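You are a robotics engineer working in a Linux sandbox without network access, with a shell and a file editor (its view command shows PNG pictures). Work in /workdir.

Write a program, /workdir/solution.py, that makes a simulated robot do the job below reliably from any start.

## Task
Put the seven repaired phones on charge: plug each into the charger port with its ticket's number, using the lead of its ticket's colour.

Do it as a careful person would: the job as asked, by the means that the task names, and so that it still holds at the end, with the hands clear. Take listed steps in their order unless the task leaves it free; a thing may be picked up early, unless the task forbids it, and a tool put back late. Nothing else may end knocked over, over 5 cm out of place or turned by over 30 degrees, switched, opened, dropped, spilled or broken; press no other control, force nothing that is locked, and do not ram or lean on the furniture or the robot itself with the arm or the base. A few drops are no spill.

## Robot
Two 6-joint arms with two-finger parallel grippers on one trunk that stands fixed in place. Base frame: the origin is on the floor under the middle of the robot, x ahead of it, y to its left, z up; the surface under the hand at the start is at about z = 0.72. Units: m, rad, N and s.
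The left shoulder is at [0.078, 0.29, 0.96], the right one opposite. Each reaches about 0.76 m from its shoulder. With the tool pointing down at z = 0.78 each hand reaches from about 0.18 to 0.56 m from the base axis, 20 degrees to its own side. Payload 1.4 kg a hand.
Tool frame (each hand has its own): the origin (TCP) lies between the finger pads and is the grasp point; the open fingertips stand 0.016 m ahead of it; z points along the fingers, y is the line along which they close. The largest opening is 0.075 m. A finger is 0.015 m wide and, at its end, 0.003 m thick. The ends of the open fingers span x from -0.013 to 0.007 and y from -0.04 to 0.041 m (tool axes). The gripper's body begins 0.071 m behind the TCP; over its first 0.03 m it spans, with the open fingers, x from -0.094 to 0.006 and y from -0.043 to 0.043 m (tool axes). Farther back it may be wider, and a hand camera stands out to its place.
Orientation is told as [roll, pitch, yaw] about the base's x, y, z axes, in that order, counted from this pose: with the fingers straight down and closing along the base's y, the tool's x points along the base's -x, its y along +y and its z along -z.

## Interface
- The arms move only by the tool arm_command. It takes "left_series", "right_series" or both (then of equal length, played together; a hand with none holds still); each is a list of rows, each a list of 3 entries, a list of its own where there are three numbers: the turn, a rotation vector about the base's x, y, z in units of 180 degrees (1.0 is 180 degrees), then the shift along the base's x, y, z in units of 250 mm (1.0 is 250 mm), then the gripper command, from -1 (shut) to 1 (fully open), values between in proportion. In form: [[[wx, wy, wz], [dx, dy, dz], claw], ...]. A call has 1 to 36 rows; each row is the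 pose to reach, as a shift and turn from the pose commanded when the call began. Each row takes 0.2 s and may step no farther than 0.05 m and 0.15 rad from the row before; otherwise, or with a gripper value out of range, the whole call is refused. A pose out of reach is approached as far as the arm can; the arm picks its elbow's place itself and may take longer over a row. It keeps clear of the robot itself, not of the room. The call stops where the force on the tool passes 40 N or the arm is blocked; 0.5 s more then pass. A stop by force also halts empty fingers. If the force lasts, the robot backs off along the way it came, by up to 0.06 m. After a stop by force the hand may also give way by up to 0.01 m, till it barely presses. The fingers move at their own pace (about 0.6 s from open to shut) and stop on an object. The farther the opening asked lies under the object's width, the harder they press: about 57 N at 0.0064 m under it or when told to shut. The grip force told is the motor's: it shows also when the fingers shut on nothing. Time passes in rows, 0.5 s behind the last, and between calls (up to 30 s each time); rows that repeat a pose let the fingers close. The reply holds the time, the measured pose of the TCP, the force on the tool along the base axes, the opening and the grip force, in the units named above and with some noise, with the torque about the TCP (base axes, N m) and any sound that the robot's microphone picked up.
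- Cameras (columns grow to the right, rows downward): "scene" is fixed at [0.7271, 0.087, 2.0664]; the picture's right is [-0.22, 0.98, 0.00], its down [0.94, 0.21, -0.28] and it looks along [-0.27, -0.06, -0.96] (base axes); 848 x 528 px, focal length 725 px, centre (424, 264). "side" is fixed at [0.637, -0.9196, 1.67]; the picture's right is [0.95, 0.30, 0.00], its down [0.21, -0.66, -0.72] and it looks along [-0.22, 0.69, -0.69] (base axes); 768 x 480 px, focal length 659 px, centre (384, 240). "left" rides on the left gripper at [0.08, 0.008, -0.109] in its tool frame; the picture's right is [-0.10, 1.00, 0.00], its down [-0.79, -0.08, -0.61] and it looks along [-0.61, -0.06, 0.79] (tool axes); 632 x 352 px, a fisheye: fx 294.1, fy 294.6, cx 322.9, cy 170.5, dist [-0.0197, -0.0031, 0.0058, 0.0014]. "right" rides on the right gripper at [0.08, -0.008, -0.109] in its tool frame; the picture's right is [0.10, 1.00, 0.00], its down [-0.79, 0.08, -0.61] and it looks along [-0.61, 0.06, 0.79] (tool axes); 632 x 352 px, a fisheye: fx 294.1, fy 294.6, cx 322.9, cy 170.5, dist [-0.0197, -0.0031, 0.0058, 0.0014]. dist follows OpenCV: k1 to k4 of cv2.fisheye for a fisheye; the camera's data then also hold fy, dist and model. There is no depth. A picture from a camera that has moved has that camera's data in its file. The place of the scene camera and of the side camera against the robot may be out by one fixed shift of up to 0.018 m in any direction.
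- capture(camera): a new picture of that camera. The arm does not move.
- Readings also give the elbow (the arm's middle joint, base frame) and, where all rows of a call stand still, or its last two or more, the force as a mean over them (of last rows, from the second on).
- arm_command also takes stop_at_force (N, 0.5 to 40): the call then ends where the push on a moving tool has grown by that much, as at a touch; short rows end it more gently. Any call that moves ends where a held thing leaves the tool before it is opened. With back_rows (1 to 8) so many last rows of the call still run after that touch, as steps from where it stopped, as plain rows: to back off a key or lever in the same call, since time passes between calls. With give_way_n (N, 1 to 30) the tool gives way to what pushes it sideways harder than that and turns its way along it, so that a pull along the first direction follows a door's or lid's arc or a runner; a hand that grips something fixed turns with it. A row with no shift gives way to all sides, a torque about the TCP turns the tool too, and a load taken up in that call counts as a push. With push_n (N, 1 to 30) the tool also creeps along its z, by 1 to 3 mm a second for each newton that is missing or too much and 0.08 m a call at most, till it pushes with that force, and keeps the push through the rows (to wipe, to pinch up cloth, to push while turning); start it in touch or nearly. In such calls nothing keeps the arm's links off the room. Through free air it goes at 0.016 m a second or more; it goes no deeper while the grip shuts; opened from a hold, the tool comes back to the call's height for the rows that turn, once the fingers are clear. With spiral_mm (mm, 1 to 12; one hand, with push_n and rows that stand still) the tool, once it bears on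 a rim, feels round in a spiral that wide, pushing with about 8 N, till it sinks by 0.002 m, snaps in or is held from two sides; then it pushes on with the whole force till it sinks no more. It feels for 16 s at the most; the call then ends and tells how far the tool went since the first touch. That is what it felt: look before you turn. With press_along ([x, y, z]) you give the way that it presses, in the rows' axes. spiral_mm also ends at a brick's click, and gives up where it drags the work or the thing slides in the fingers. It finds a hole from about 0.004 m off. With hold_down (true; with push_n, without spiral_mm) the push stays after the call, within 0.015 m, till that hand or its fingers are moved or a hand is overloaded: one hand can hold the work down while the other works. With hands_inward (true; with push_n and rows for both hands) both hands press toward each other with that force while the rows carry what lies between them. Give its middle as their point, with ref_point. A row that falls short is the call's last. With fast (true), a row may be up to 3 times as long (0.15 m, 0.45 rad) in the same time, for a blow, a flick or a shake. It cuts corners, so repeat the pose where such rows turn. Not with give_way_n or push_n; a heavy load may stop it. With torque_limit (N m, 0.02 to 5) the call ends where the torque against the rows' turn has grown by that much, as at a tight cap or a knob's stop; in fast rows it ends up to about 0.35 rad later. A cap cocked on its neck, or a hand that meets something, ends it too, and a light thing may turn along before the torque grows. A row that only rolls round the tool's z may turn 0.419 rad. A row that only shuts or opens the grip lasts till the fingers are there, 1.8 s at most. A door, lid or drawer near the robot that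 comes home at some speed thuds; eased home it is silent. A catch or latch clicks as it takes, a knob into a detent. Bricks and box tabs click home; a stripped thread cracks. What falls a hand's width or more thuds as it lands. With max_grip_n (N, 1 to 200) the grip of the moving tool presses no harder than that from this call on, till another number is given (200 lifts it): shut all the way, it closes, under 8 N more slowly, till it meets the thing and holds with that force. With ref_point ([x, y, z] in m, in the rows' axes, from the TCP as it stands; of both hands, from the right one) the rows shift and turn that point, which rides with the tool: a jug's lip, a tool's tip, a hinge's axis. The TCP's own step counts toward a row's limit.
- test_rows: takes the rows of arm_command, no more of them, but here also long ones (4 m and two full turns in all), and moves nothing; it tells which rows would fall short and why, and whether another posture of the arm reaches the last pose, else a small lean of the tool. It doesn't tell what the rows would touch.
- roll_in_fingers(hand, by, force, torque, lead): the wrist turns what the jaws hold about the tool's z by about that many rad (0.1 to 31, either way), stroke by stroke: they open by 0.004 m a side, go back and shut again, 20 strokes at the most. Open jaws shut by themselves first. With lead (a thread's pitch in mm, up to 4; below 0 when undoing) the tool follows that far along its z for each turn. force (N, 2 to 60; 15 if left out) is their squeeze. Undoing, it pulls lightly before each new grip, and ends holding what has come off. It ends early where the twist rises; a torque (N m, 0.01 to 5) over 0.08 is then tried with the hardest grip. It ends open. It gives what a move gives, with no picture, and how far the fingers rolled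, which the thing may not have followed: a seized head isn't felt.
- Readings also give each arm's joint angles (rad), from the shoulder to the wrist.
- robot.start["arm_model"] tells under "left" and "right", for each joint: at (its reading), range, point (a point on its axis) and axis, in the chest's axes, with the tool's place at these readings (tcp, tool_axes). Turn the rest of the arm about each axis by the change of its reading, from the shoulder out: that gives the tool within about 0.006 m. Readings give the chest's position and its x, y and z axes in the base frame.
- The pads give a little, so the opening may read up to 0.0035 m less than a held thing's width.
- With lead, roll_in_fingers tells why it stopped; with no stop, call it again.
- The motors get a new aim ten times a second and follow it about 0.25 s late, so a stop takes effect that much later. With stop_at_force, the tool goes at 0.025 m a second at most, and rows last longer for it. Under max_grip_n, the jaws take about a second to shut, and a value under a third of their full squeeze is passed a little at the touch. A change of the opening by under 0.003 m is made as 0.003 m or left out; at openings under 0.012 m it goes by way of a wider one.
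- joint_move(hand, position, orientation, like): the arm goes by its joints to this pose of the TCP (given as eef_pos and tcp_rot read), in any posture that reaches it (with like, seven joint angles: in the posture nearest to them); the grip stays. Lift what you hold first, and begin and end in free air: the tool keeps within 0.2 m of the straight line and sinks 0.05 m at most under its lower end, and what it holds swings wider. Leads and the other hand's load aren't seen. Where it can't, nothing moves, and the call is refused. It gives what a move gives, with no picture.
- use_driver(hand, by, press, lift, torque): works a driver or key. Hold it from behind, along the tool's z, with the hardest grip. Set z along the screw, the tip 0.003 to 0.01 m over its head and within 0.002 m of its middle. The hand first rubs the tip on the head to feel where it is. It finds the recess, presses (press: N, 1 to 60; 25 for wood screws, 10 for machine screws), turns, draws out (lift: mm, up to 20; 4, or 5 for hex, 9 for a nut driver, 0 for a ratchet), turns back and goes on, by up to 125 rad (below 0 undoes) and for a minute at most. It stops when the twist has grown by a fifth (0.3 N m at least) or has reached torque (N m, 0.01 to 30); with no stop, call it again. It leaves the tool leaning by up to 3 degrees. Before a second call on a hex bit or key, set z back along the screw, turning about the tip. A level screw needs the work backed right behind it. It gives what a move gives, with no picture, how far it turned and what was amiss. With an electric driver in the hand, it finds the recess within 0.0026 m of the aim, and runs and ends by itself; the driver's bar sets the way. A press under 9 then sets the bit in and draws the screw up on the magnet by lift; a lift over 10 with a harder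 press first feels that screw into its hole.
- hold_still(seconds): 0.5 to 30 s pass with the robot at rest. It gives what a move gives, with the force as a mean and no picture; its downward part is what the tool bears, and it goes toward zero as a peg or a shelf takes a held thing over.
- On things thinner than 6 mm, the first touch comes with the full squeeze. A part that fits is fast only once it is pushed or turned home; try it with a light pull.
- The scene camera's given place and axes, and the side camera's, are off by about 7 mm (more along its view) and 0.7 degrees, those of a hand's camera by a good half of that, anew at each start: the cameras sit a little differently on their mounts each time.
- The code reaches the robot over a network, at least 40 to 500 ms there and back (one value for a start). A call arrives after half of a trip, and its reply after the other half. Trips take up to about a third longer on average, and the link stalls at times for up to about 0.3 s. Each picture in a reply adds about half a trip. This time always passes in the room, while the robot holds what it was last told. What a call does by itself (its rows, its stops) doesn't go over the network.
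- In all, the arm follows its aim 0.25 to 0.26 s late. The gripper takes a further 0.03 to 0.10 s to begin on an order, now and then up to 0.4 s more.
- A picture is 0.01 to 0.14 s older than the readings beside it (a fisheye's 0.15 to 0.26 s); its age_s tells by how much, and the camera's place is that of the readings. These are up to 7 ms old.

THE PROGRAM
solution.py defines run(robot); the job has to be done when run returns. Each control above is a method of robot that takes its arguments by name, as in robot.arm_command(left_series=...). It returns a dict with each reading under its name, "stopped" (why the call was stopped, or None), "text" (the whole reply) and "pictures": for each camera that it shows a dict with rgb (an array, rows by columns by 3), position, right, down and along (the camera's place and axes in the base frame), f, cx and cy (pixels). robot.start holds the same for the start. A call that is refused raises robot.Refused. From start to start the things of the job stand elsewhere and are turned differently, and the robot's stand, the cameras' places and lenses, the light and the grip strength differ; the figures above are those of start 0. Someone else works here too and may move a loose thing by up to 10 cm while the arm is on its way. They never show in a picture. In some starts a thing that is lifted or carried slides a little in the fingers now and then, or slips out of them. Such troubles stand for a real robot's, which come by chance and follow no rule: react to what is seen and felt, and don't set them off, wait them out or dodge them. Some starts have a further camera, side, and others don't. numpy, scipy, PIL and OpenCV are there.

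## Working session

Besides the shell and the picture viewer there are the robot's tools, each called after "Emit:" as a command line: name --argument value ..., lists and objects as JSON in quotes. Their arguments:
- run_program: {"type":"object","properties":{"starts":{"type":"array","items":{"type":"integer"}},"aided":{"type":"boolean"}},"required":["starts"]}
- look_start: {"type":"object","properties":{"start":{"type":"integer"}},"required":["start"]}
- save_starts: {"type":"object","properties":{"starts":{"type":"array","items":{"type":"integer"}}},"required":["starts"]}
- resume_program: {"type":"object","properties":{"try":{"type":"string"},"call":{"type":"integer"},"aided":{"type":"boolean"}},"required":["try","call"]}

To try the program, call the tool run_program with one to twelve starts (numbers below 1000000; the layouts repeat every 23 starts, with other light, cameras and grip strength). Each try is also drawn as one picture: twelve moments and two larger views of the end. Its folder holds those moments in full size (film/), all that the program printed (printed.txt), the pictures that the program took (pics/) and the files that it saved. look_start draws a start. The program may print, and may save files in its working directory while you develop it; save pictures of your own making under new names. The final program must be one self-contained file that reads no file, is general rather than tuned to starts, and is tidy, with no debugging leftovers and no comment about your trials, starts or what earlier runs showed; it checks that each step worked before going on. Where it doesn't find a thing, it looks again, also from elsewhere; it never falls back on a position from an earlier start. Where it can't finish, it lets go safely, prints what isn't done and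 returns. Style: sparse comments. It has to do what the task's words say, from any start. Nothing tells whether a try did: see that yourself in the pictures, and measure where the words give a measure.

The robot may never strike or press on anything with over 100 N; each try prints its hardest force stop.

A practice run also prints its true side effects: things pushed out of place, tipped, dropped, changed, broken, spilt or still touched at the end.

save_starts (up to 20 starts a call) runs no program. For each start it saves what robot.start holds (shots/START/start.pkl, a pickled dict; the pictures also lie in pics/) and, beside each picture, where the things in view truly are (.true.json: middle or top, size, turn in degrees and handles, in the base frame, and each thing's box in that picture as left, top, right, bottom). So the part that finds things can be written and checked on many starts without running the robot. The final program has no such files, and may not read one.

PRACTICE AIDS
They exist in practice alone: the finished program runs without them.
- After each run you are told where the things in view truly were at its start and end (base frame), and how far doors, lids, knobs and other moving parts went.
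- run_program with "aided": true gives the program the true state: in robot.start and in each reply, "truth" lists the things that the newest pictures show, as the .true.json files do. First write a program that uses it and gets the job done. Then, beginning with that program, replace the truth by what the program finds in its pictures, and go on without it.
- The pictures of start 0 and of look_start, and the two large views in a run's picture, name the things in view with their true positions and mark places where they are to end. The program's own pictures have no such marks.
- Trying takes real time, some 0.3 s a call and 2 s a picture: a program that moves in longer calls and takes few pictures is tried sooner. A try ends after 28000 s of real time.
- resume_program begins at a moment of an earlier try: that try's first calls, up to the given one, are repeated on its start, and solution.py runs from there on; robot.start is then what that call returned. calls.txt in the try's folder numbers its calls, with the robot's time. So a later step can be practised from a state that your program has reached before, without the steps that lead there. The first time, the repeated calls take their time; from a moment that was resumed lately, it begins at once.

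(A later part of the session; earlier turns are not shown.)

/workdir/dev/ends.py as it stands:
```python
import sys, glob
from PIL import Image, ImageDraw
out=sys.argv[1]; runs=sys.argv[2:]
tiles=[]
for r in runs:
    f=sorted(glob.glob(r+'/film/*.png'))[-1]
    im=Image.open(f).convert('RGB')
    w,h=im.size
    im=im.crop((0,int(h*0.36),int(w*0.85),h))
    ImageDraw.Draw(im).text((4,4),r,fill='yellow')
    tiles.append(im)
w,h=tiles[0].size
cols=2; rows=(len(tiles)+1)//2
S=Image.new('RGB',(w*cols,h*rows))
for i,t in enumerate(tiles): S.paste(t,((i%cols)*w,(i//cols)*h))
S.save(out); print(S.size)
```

Emit:
run_program --starts '[3022,3023,3024,3025,3026,3027,3028,3029,3030,3031]'

```text
start 3022: the program ran to its end; ended at 1723 s after 641 calls; force stops 0; side effects: none; picture: runs/045_start3022/film.png
truly, at the start (base frame, m): green lead middle [0.234, 0.104, 0.723]; wide green plug middle [0.342, 0.154, 0.725], turned -90.0 degrees; narrow green plug middle [0.371, 0.108, 0.724], turned -76.0 degrees; red lead middle [0.185, 0.407, 0.722]; wide red plug middle [0.314, 0.407, 0.724], turned -101.0 degrees; narrow red plug middle [0.305, 0.359, 0.723], turned -101.0 degrees; white lead middle [0.255, -0.158, 0.722]; wide white plug middle [0.361, -0.085, 0.724], turned -67.0 degrees; narrow white plug middle [0.38, -0.129, 0.723], turned -67.0 degrees; purple lead middle [0.253, -0.28, 0.723]; wide purple plug middle [0.379, -0.251, 0.724], turned -86.0 degrees; narrow purple plug middle [0.38, -0.299, 0.723], turned -90.0 degrees; yellow lead middle [0.239, -0.227, 0.724]; wide yellow plug middle [0.364, -0.174, 0.724], turned -72.0 degrees; narrow yellow plug middle [0.361, -0.222, 0.723], turned -81.0 degrees; blue lead middle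 [0.24, 0.183, 0.723]
truly, at the end (base frame, m): green lead middle [0.368, 0.231, 0.746]; wide green plug middle [0.429, 0.071, 0.753], turned 90.0 degrees; narrow green plug middle [0.429, 0.39, 0.746], turned 90.0 degrees; red lead middle [0.346, 0.16, 0.748]; wide red plug middle [0.429, 0.015, 0.753], turned -90.0 degrees; narrow red plug middle [0.429, 0.308, 0.746], turned -90.0 degrees; white lead middle [0.329, 0.135, 0.734]; wide white plug middle [0.429, 0.043, 0.753], turned -90.0 degrees; narrow white plug middle [0.429, 0.226, 0.746], turned -90.0 degrees; purple lead middle [0.331, 0.049, 0.733]; wide purple plug middle [0.428, -0.041, 0.753], turned -90.0 degrees; narrow purple plug middle [0.429, 0.144, 0.746], turned -90.0 degrees; yellow lead middle [0.306, -0.096, 0.732]; wide yellow plug middle [0.428, -0.013, 0.753], turned -90.0 degrees; narrow yellow plug middle [0.429, -0.17, 0.746], turned -90.0 degrees; blue lead middle [0.305, -0.173, 0.733]

start 3023: the program ran to its end; ended at 1176 s after 491 calls; force stops 0; side effects: none; picture: runs/045_start3023/film.png
truly, at the start (base frame, m): green lead middle [0.302, 0.093, 0.722]; wide green plug middle [0.425, 0.134, 0.724], turned -82.0 degrees; narrow green plug middle [0.431, 0.087, 0.723], turned -82.0 degrees; red lead middle [0.303, 0.311, 0.723]; wide red plug middle [0.41, 0.381, 0.724], turned -62.0 degrees; narrow red plug middle [0.43, 0.337, 0.723], turned -71.0 degrees; white lead middle [0.283, -0.123, 0.723]; wide white plug middle [0.402, -0.076, 0.725], turned -79.0 degrees; narrow white plug middle [0.413, -0.122, 0.723], turned -80.0 degrees; purple lead middle [0.323, -0.291, 0.722]; wide purple plug middle [0.452, -0.299, 0.724], turned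 -104.0 degrees; narrow purple plug middle [0.441, -0.346, 0.723], turned -104.0 degrees; yellow lead middle [0.273, -0.158, 0.723]; wide yellow plug middle [0.403, -0.177, 0.724], turned -100.0 degrees; narrow yellow plug middle [0.383, -0.219, 0.723], turned -108.0 degrees; blue lead middle [0.285, 0.229, 0.722]
truly, at the end (base frame, m): green lead middle [0.397, 0.229, 0.747]; wide green plug middle [0.479, 0.071, 0.753], turned -90.0 degrees; narrow green plug middle [0.479, 0.39, 0.746], turned -90.0 degrees; red lead middle [0.392, 0.158, 0.749]; wide red plug middle [0.478, 0.015, 0.753], turned -90.0 degrees; narrow red plug middle [0.479, 0.308, 0.746], turned -90.0 degrees; white lead middle [0.358, 0.131, 0.733]; wide white plug middle [0.478, 0.043, 0.753], turned 90.0 degrees; narrow white plug middle [0.479, 0.226, 0.746], turned 90.0 degrees; purple lead middle [0.379, 0.05, 0.734]; wide purple plug middle [0.478, -0.041, 0.753], turned -90.0 degrees; narrow purple plug middle [0.479, 0.144, 0.746], turned -90.0 degrees; yellow lead middle [0.356, -0.097, 0.732]; wide yellow plug middle [0.478, -0.013, 0.753], turned -90.0 degrees; narrow yellow plug middle [0.479, -0.17, 0.746], turned -90.0 degrees; blue lead middle [0.356, -0.18, 0.733]

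start 3024: the program ran to its end; ended at 1050 s after 434 calls; force stops 0; side effects: none; picture: runs/045_start3024/film.png
truly, at the start (base frame, m): green lead middle [0.333, 0.106, 0.724]; wide green plug middle [0.459, 0.097, 0.724], turned -107.0 degrees; narrow green plug middle [0.451, 0.048, 0.723], turned -105.0 degrees; red lead middle [0.307, 0.245, 0.722]; wide red plug middle [0.406, 0.328, 0.724], turned -60.0 degrees; narrow red plug middle [0.43, 0.286, 0.723], turned -60.0 degrees; white lead middle [0.368, -0.052, 0.723]; wide white plug middle [0.495, -0.097, 0.724], turned -120.0 degrees; narrow white plug middle [0.461, -0.133, 0.724], turned -118.0 degrees; purple lead middle [0.33, -0.365, 0.722]; wide purple plug middle [0.459, -0.369, 0.724], turned -102.0 degrees; narrow purple plug middle [0.449, -0.416, 0.723], turned -102.0 degrees; yellow lead middle [0.349, -0.199, 0.722]; wide yellow plug middle [0.477, -0.209, 0.724], turned -105.0 degrees; narrow yellow plug middle [0.465, -0.256, 0.723], turned -106.0 degrees; blue lead middle [0.292, 0.124, 0.723]
truly, at the end (base frame, m): green lead middle [0.442, 0.179, 0.747]; wide green plug middle [0.529, 0.021, 0.753], turned -90.0 degrees; narrow green plug middle [0.529, 0.34, 0.746], turned -90.0 degrees; red lead middle [0.446, 0.11, 0.748]; wide red plug middle [0.528, -0.035, 0.753], turned -90.0 degrees; narrow red plug middle [0.529, 0.258, 0.746], turned -90.0 degrees; white lead middle [0.43, 0.087, 0.734]; wide white plug middle [0.528, -0.007, 0.753], turned -90.0 degrees; narrow white plug middle [0.529, 0.176, 0.746], turned -90.0 degrees; purple lead middle [0.429, 0.0, 0.735]; wide purple plug middle [0.528, -0.091, 0.753], turned -90.0 degrees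; narrow purple plug middle [0.529, 0.094, 0.746], turned -90.0 degrees; yellow lead middle [0.406, -0.146, 0.732]; wide yellow plug middle [0.528, -0.063, 0.753], turned -90.0 degrees; narrow yellow plug middle [0.529, -0.22, 0.746], turned -90.0 degrees; blue lead middle [0.406, -0.23, 0.732]

start 3025: the program ran to its end; ended at 1084 s after 446 calls; force stops 0; side effects: none; picture: runs/045_start3025/film.png
truly, at the start (base frame, m): green lead middle [0.265, 0.123, 0.722]; wide green plug middle [0.389, 0.087, 0.724], turned -117.0 degrees; narrow green plug middle [0.367, 0.045, 0.723], turned -117.0 degrees; red lead middle [0.229, 0.337, 0.722]; wide red plug middle [0.358, 0.329, 0.724], turned -104.0 degrees; narrow red plug middle [0.346, 0.282, 0.723], turned -104.0 degrees; white lead middle [0.218, -0.205, 0.723]; wide white plug middle [0.342, -0.168, 0.724], turned -84.0 degrees; narrow white plug middle [0.346, -0.216, 0.723], turned -84.0 degrees; purple lead middle [0.166, -0.355, 0.721]; wide purple plug middle [0.295, -0.358, 0.724], turned -102.0 degrees; narrow purple plug middle [0.285, -0.405, 0.723], turned -102.0 degrees; yellow lead middle [0.247, -0.286, 0.723]; wide yellow plug middle [0.375, -0.303, 0.724], turned -108.0 degrees; narrow yellow plug middle [0.36, -0.348, 0.723], turned -109.0 degrees; blue lead middle [0.179, 0.203, 0.722]
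truly, at the end (base frame, m): green lead middle [0.343, 0.13, 0.746]; wide green plug middle [0.429, -0.029, 0.753], turned -90.0 degrees; narrow green plug middle [0.429, 0.29, 0.746], turned -90.0 degrees; red lead middle [0.346, 0.06, 0.748]; wide red plug middle [0.429, -0.085, 0.753], turned -90.0 degrees; narrow red plug middle [0.429, 0.208, 0.746], turned -90.0 degrees; white lead middle [0.329, 0.034, 0.734]; wide white plug middle [0.429, -0.057, 0.753], turned -90.0 degrees; narrow white plug middle [0.429, 0.126, 0.746], turned -90.0 degrees; purple lead middle [0.329, -0.051, 0.735]; wide purple plug middle [0.428, -0.141, 0.753], turned -90.0 degrees; narrow purple plug middle [0.429, 0.044, 0.746], turned -90.0 degrees; yellow lead middle [0.306, -0.196, 0.732]; wide yellow plug middle [0.428, -0.113, 0.753], turned -90.0 degrees; narrow yellow plug middle [0.429, -0.271, 0.746], turned -90.0 degrees; blue lead middle [0.305, -0.279, 0.733]

start 3026: the program ran to its end; ended at 9809 s after 4462 calls; force stops 1, the hardest at 40 N; side effects: none; picture: runs/045_start3026/film.png
truly, at the start (base frame, m): green lead middle [0.327, 0.081, 0.723]; wide green plug middle [0.439, 0.148, 0.724], turned -74.0 degrees; narrow green plug middle [0.453, 0.102, 0.723], turned -73.0 degrees; red lead middle [0.284, 0.26, 0.722]; wide red plug middle [0.386, 0.338, 0.724], turned -63.0 degrees; narrow red plug middle [0.408, 0.296, 0.723], turned -63.0 degrees; white lead middle [0.367, -0.148, 0.722]; wide white plug middle [0.49, -0.108, 0.724], turned -83.0 degrees; narrow white plug middle [0.496, -0.156, 0.723], turned -83.0 degrees; purple lead middle [0.328, -0.293, 0.723]; wide purple plug middle [0.454, -0.321, 0.724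], turned -110.0 degrees; narrow purple plug middle [0.436, -0.364, 0.723], turned -114.0 degrees; yellow lead middle [0.372, -0.252, 0.723]; wide yellow plug middle [0.494, -0.206, 0.724], turned -80.0 degrees; narrow yellow plug middle [0.499, -0.251, 0.723], turned -84.0 degrees; blue lead middle [0.371, 0.276, 0.724]
truly, at the end (base frame, m): green lead middle [0.411, 0.178, 0.74]; wide green plug middle [0.442, 0.024, 0.73], turned -94.0 degrees; narrow green plug middle [0.526, 0.337, 0.746], turned -82.0 degrees; red lead middle [0.412, 0.122, 0.729]; wide red plug middle [0.441, -0.033, 0.731], turned -91.0 degrees; narrow red plug middle [0.529, 0.257, 0.746], turned -89.0 degrees; white lead middle [0.342, 0.237, 0.726]; wide white plug middle [0.458, 0.296, 0.727], turned -75.0 degrees; narrow white plug middle [0.46, 0.148, 0.726], turned -136.0 degrees; purple lead middle [0.353, -0.002, 0.725]; wide purple plug middle [0.441, -0.089, 0.731], turned -91.0 degrees; narrow purple plug middle [0.457, 0.082, 0.728], turned -84.0 degrees; yellow lead middle [0.379, -0.171, 0.725]; wide yellow plug middle [0.402, -0.051, 0.727], turned 107.0 degrees; narrow yellow plug middle [0.525, -0.192, 0.725], turned 92.0 degrees; blue lead middle [0.432, -0.399, 0.726]
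Not done: the wide plug of the green lead is not in its port.
Not done: the wide plug of the yellow lead is not in its port.
Not done: the narrow plug of the yellow lead is not in its port.
Not done: the wide plug of the orange lead is not in its port.
Not done: the narrow plug of the orange lead is not in its port.
Not done: the wide plug of the red lead is not in its port.
Not done: the wide plug of the purple lead is not in its port.
Not done: the narrow plug of the purple lead is not in its port.
Not done: the wide plug of the blue lead is not in its port.
Not done: the narrow plug of the blue lead is not in its port.
Not done: the wide plug of the white lead is not in its port.
Not done: the narrow plug of the white lead is not in its port.

start 3027: the program ran to its end; ended at 1554 s after 614 calls; force stops 0; side effects: none; picture: runs/045_start3027/film.png
truly, at the start (base frame, m): green lead middle [0.352, 0.051, 0.722]; wide green plug middle [0.48, 0.046, 0.724], turned -103.0 degrees; narrow green plug middle [0.472, -0.001, 0.723], turned -103.0 degrees; red lead middle [0.377, 0.259, 0.722]; wide red plug middle [0.497, 0.213, 0.724], turned -122.0 degrees; narrow red plug middle [0.472, 0.172, 0.723], turned -122.0 degrees; white lead middle [0.308, -0.184, 0.723]; wide white plug middle [0.415, -0.205, 0.724], turned -117.0 degrees; narrow white plug middle [0.439, -0.245, 0.723], turned -111.0 degrees; purple lead middle [0.357, -0.549, 0.722]; wide purple plug middle [0.455, -0.465, 0.724], turned -60.0 degrees; narrow purple plug middle [0.479, -0.507, 0.723], turned -60.0 degrees; yellow lead middle [0.331, -0.331, 0.722]; wide yellow plug middle [0.459, -0.311, 0.724], turned -92.0 degrees; narrow yellow plug middle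 [0.457, -0.359, 0.723], turned -92.0 degrees; blue lead middle [0.27, 0.125, 0.722]
truly, at the end (base frame, m): green lead middle [0.442, 0.083, 0.745]; wide green plug middle [0.528, -0.079, 0.754], turned -90.0 degrees; narrow green plug middle [0.529, 0.24, 0.746], turned -90.0 degrees; red lead middle [0.432, 0.014, 0.747]; wide red plug middle [0.529, -0.135, 0.753], turned -90.0 degrees; narrow red plug middle [0.529, 0.158, 0.746], turned -90.0 degrees; white lead middle [0.407, -0.017, 0.733]; wide white plug middle [0.528, -0.107, 0.753], turned 90.0 degrees; narrow white plug middle [0.528, 0.076, 0.746], turned 90.0 degrees; purple lead middle [0.429, -0.1, 0.735]; wide purple plug middle [0.528, -0.191, 0.753], turned -90.0 degrees; narrow purple plug middle [0.529, -0.006, 0.746], turned -90.0 degrees; yellow lead middle [0.406, -0.246, 0.732]; wide yellow plug middle [0.528, -0.163, 0.753], turned -90.0 degrees; narrow yellow plug middle [0.529, -0.32, 0.746], turned -90.0 degrees; blue lead middle [0.406, -0.33, 0.733]

start 3028: the program ran to its end; ended at 1137 s after 431 calls; force stops 0; side effects: none; picture: runs/045_start3028/film.png
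truly, at the start (base frame, m): green lead middle [0.36, 0.104, 0.722]; wide green plug middle [0.486, 0.14, 0.724], turned -91.0 degrees; narrow green plug middle [0.485, 0.092, 0.723], turned -91.0 degrees; red lead middle [0.225, 0.299, 0.716]; wide red plug middle [0.351, 0.32, 0.724], turned -92.0 degrees; narrow red plug middle [0.35, 0.272, 0.723], turned -92.0 degrees; white lead middle [0.345, -0.172, 0.722]; wide white plug middle [0.466, -0.127, 0.724], turned -80.0 degrees; narrow white plug middle [0.474, -0.174, 0.723], turned -80.0 degrees; purple lead middle [0.309, -0.385, 0.722]; wide purple plug middle [0.415, -0.312, 0.724], turned -66.0 degrees; narrow purple plug middle [0.435, -0.355, 0.723], turned -66.0 degrees; yellow lead middle [0.377, -0.29, 0.724]; wide yellow plug middle [0.482, -0.216, 0.724], turned -65.0 degrees; narrow yellow plug middle [0.502, -0.26, 0.723], turned -66.0 degrees; blue lead middle [0.274, 0.184, 0.722]
truly, at the end (base frame, m): green lead middle [0.444, 0.18, 0.746]; wide green plug middle [0.529, 0.021, 0.753], turned -90.0 degrees; narrow green plug middle [0.529, 0.34, 0.746], turned -90.0 degrees; red lead middle [0.446, 0.11, 0.747]; wide red plug middle [0.529, -0.035, 0.753], turned -90.0 degrees; narrow red plug middle [0.529, 0.258, 0.746], turned -90.0 degrees; white lead middle [0.429, 0.085, 0.734]; wide white plug middle [0.529, -0.007, 0.753], turned -90.0 degrees; narrow white plug middle [0.529, 0.176, 0.746], turned -90.0 degrees; purple lead middle [0.429, -0.001, 0.735]; wide purple plug middle [0.528, -0.091, 0.753], turned -90.0 degrees; narrow purple plug middle [0.529, 0.094, 0.746], turned -90.0 degrees; yellow lead middle [0.406, -0.146, 0.733]; wide yellow plug middle [0.528, -0.063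, 0.753], turned -90.0 degrees; narrow yellow plug middle [0.529, -0.22, 0.746], turned -90.0 degrees; blue lead middle [0.406, -0.23, 0.733]

start 3029: the program ran to its end; ended at 1059 s after 400 calls; force stops 0; side effects: none; picture: runs/045_start3029/film.png
truly, at the start (base frame, m): green lead middle [0.289, 0.127, 0.722]; wide green plug middle [0.403, 0.186, 0.724], turned -73.0 degrees; narrow green plug middle [0.417, 0.14, 0.723], turned -73.0 degrees; red lead middle [0.308, 0.329, 0.722]; wide red plug middle [0.421, 0.378, 0.724], turned -67.0 degrees; narrow red plug middle [0.44, 0.334, 0.723], turned -67.0 degrees; white lead middle [0.273, -0.003, 0.722]; wide white plug middle [0.397, -0.035, 0.724], turned -115.0 degrees; narrow white plug middle [0.379, -0.078, 0.723], turned -112.0 degrees; purple lead middle [0.297, -0.333, 0.722]; wide purple plug middle [0.425, -0.33, 0.724], turned -95.0 degrees; narrow purple plug middle [0.42, -0.378, 0.723], turned -101.0 degrees; yellow lead middle [0.272, -0.241, 0.723]; wide yellow plug middle [0.387, -0.18, 0.724], turned -71.0 degrees; narrow yellow plug middle [0.399, -0.228, 0.723], turned -73.0 degrees; blue lead middle [0.233, 0.231, 0.722]
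truly, at the end (base frame, m): green lead middle [0.397, 0.229, 0.747]; wide green plug middle [0.479, 0.071, 0.753], turned -90.0 degrees; narrow green plug middle [0.479, 0.39, 0.746], turned -90.0 degrees; red lead middle [0.394, 0.159, 0.749]; wide red plug middle [0.479, 0.015, 0.753], turned -90.0 degrees; narrow red plug middle [0.479, 0.308, 0.746], turned -90.0 degrees; white lead middle [0.379, 0.135, 0.734]; wide white plug middle [0.479, 0.043, 0.753], turned -90.0 degrees; narrow white plug middle [0.479, 0.226, 0.746], turned -90.0 degrees; purple lead middle [0.379, 0.05, 0.735]; wide purple plug middle [0.478, -0.041, 0.753], turned -90.0 degrees; narrow purple plug middle [0.479, 0.144, 0.746], turned -90.0 degrees; yellow lead middle [0.356, -0.096, 0.732]; wide yellow plug middle [0.478, -0.013, 0.753], turned -90.0 degrees; narrow yellow plug middle [0.479, -0.17, 0.746], turned -90.0 degrees; blue lead middle [0.356, -0.18, 0.733]

start 3030: the program ran to its end; ended at 1050 s after 416 calls; force stops 0; side effects: none; picture: runs/045_start3030/film.png
truly, at the start (base frame, m): green lead middle [0.289, 0.169, 0.724]; wide green plug middle [0.415, 0.132, 0.724], turned -116.0 degrees; narrow green plug middle [0.391, 0.093, 0.723], turned -119.0 degrees; red lead middle [0.229, 0.218, 0.722]; wide red plug middle [0.324, 0.306, 0.724], turned -58.0 degrees; narrow red plug middle [0.349, 0.266, 0.723], turned -58.0 degrees; white lead middle [0.262, -0.136, 0.722]; wide white plug middle [0.382, -0.09, 0.724], turned -80.0 degrees; narrow white plug middle [0.391, -0.137, 0.723], turned -80.0 degrees; purple lead middle [0.217, -0.4, 0.721]; wide purple plug middle [0.33, -0.337, 0.724], turned -72.0 degrees; narrow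 purple plug middle [0.346, -0.383, 0.723], turned -72.0 degrees; yellow lead middle [0.276, -0.23, 0.722]; wide yellow plug middle [0.402, -0.204, 0.724], turned -89.0 degrees; narrow yellow plug middle [0.403, -0.252, 0.723], turned -89.0 degrees; blue lead middle [0.325, 0.275, 0.724]
truly, at the end (base frame, m): green lead middle [0.393, 0.18, 0.746]; wide green plug middle [0.479, 0.021, 0.753], turned -90.0 degrees; narrow green plug middle [0.479, 0.34, 0.746], turned -90.0 degrees; red lead middle [0.396, 0.111, 0.747]; wide red plug middle [0.479, -0.035, 0.753], turned -90.0 degrees; narrow red plug middle [0.479, 0.258, 0.746], turned -90.0 degrees; white lead middle [0.379, 0.086, 0.734]; wide white plug middle [0.478, -0.007, 0.753], turned -90.0 degrees; narrow white plug middle [0.479, 0.177, 0.746], turned -90.0 degrees; purple lead middle [0.379, 0.0, 0.735]; wide purple plug middle [0.478, -0.091, 0.753], turned -91.0 degrees; narrow purple plug middle [0.479, 0.094, 0.746], turned -90.0 degrees; yellow lead middle [0.356, -0.146, 0.732]; wide yellow plug middle [0.478, -0.063, 0.753], turned -90.0 degrees; narrow yellow plug middle [0.479, -0.22, 0.746], turned -90.0 degrees; blue lead middle [0.355, -0.226, 0.733]

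start 3031: the program ran to its end; ended at 1232 s after 497 calls; force stops 0; side effects: none; picture: runs/045_start3031/film.png
truly, at the start (base frame, m): green lead middle [0.185, 0.019, 0.722]; wide green plug middle [0.311, -0.006, 0.724], turned -112.0 degrees; narrow green plug middle [0.294, -0.051, 0.723], turned -112.0 degrees; red lead middle [0.257, 0.251, 0.722]; wide red plug middle [0.386, 0.248, 0.724], turned -102.0 degrees; narrow red plug middle [0.376, 0.201, 0.723], turned -102.0 degrees; white lead middle [0.224, -0.29, 0.723]; wide white plug middle [0.343, -0.239, 0.724], turned -81.0 degrees; narrow white plug middle [0.352, -0.284, 0.723], turned -83.0 degrees; purple lead middle [0.217, -0.51, 0.722]; wide purple plug middle [0.332, -0.45, 0.724], turned -73.0 degrees; narrow purple plug middle [0.346, -0.496, 0.723], turned -73.0 degrees; yellow lead middle [0.23, -0.338, 0.723]; wide yellow plug middle [0.354, -0.349, 0.724], turned -105.0 degrees; narrow yellow plug middle [0.351, -0.387, 0.723], turned -104.0 degrees; blue lead middle [0.243, 0.149, 0.722]
truly, at the end (base frame, m): green lead middle [0.342, 0.081, 0.746]; wide green plug middle [0.429, -0.079, 0.753], turned -90.0 degrees; narrow green plug middle [0.427, 0.241, 0.746], turned -90.0 degrees; red lead middle [0.345, 0.011, 0.748]; wide red plug middle [0.428, -0.135, 0.754], turned -90.0 degrees; narrow red plug middle [0.429, 0.158, 0.746], turned -90.0 degrees; white lead middle [0.328, -0.013, 0.735]; wide white plug middle [0.428, -0.107, 0.753], turned 90.0 degrees; narrow white plug middle [0.429, 0.076, 0.746], turned 90.0 degrees; purple lead middle [0.329, -0.1, 0.734]; wide purple plug middle [0.428, -0.191, 0.753], turned -90.0 degrees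; narrow purple plug middle [0.429, -0.006, 0.746], turned -90.0 degrees; yellow lead middle [0.306, -0.246, 0.732]; wide yellow plug middle [0.428, -0.163, 0.753], turned -90.0 degrees; narrow yellow plug middle [0.429, -0.32, 0.746], turned -90.0 degrees; blue lead middle [0.306, -0.33, 0.733]
```

```bash
cd /workdir; for s in 3022 3023 3024 3025 3026 3027 3028 3029 3030 3031; do echo "== $s"; wc -l runs/045_start$s/printed.txt; head -c 600 runs/045_start$s/printed.txt; done; python3 dev/ends.py v/e1.png runs/045_start{3022,3023,3024,3025,3026,3027}; python3 dev/ends.py v/e2.png runs/045_start{3028,3029,3030,3031}
```

```text
== 3022
0 runs/045_start3022/printed.txt
== 3023
0 runs/045_start3023/printed.txt
== 3024
0 runs/045_start3024/printed.txt
== 3025
0 runs/045_start3025/printed.txt
== 3026
12 runs/045_start3026/printed.txt
Not done: the wide plug of the green lead is not in its port.
Not done: the wide plug of the yellow lead is not in its port.
Not done: the narrow plug of the yellow lead is not in its port.
Not done: the wide plug of the orange lead is not in its port.
Not done: the narrow plug of the orange lead is not in its port.
Not done: the wide plug of the red lead is not in its port.
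Not done: the wide plug of the purple lead is not in its port.
Not done: the narrow plug of the purple lead is not in its port.
Not done: the wide plug of the blue lead is not in its port.
Not done: the narrow plug of the == 3027
0 runs/045_start3027/printed.txt
== 3028
0 runs/045_start3028/printed.txt
== 3029
0 runs/045_start3029/printed.txt
== 3030
0 runs/045_start3030/printed.txt
== 3031
0 runs/045_start3031/printed.txt
(1088, 768)
(1088, 512)
```

View /workdir/v/e1.png

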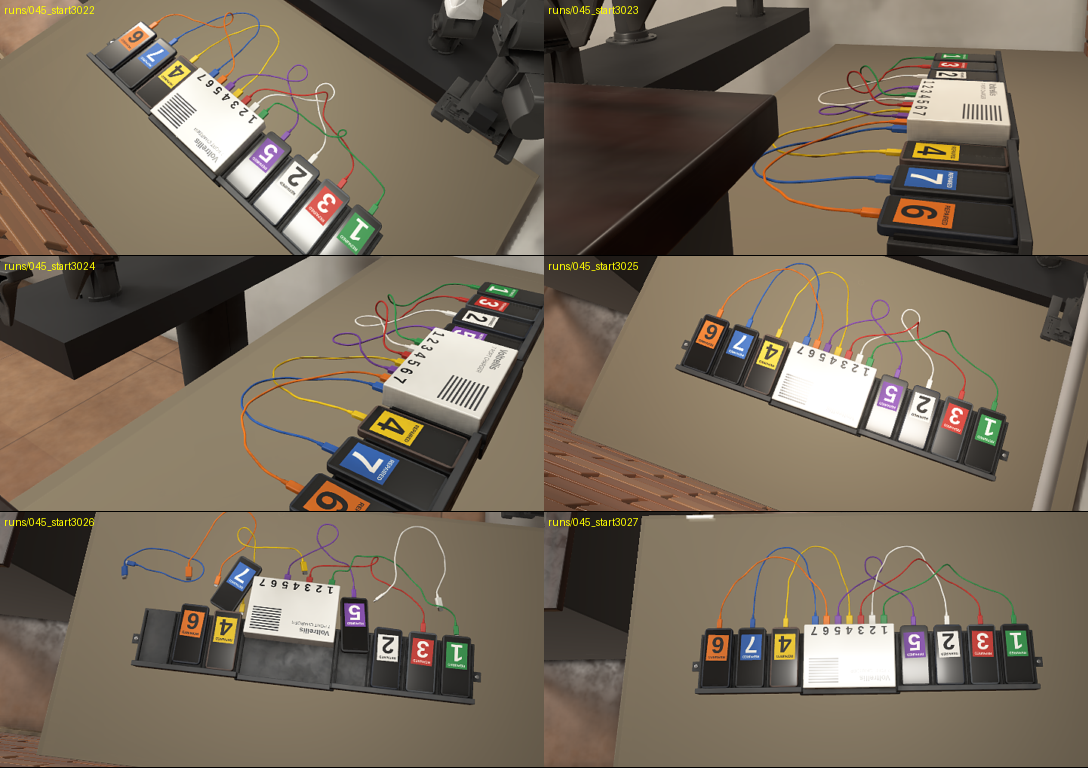

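View /workdir/v/e2.png

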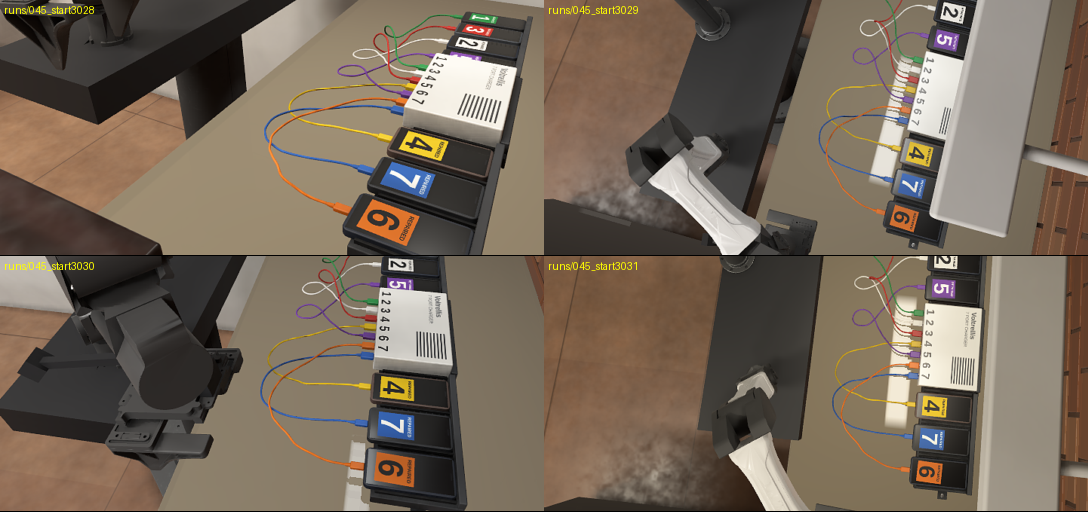

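View /workdir/runs/045_start3026/film.png

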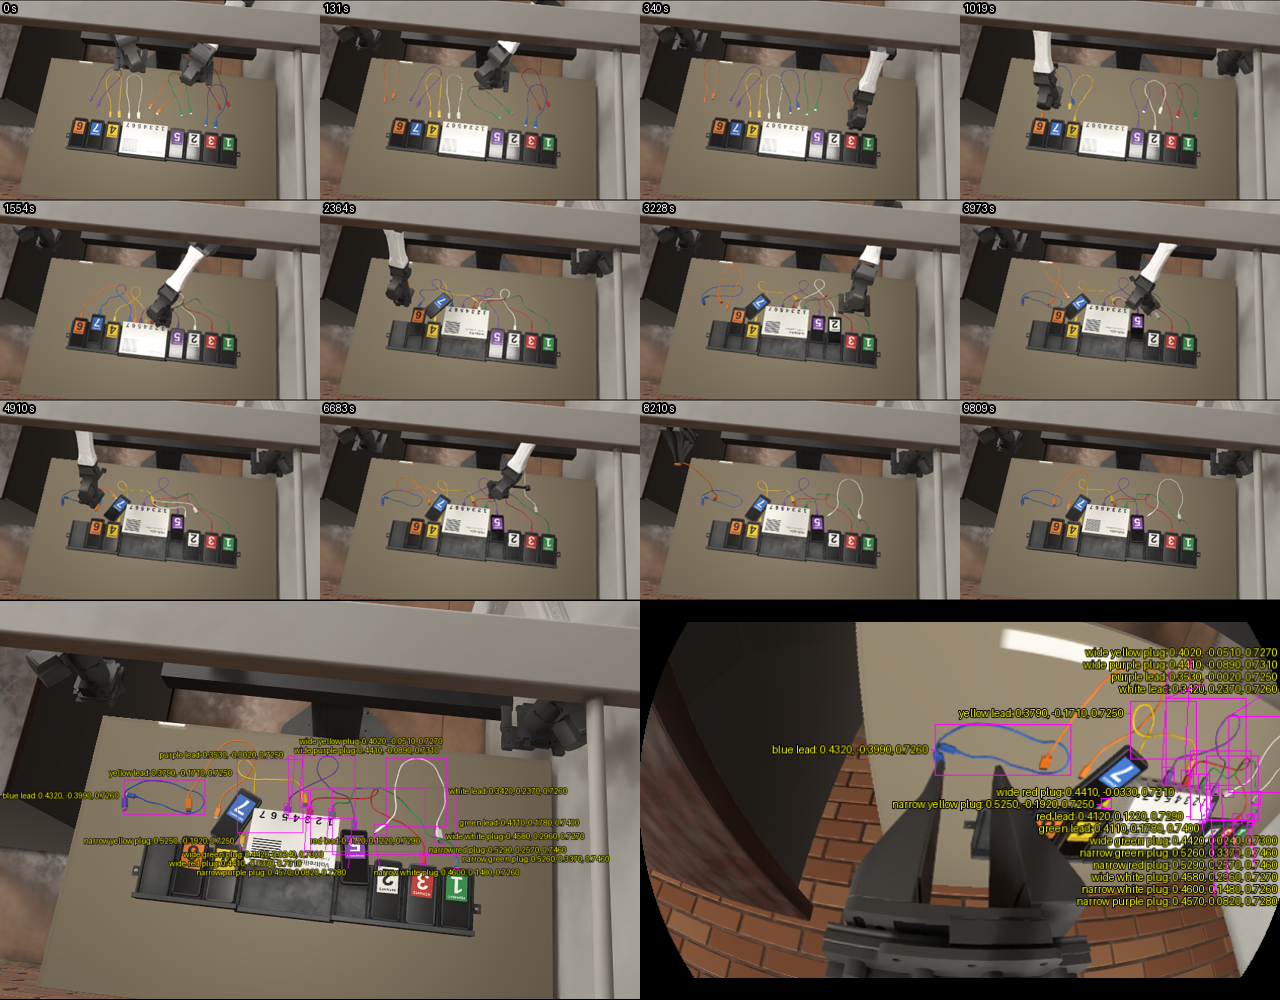

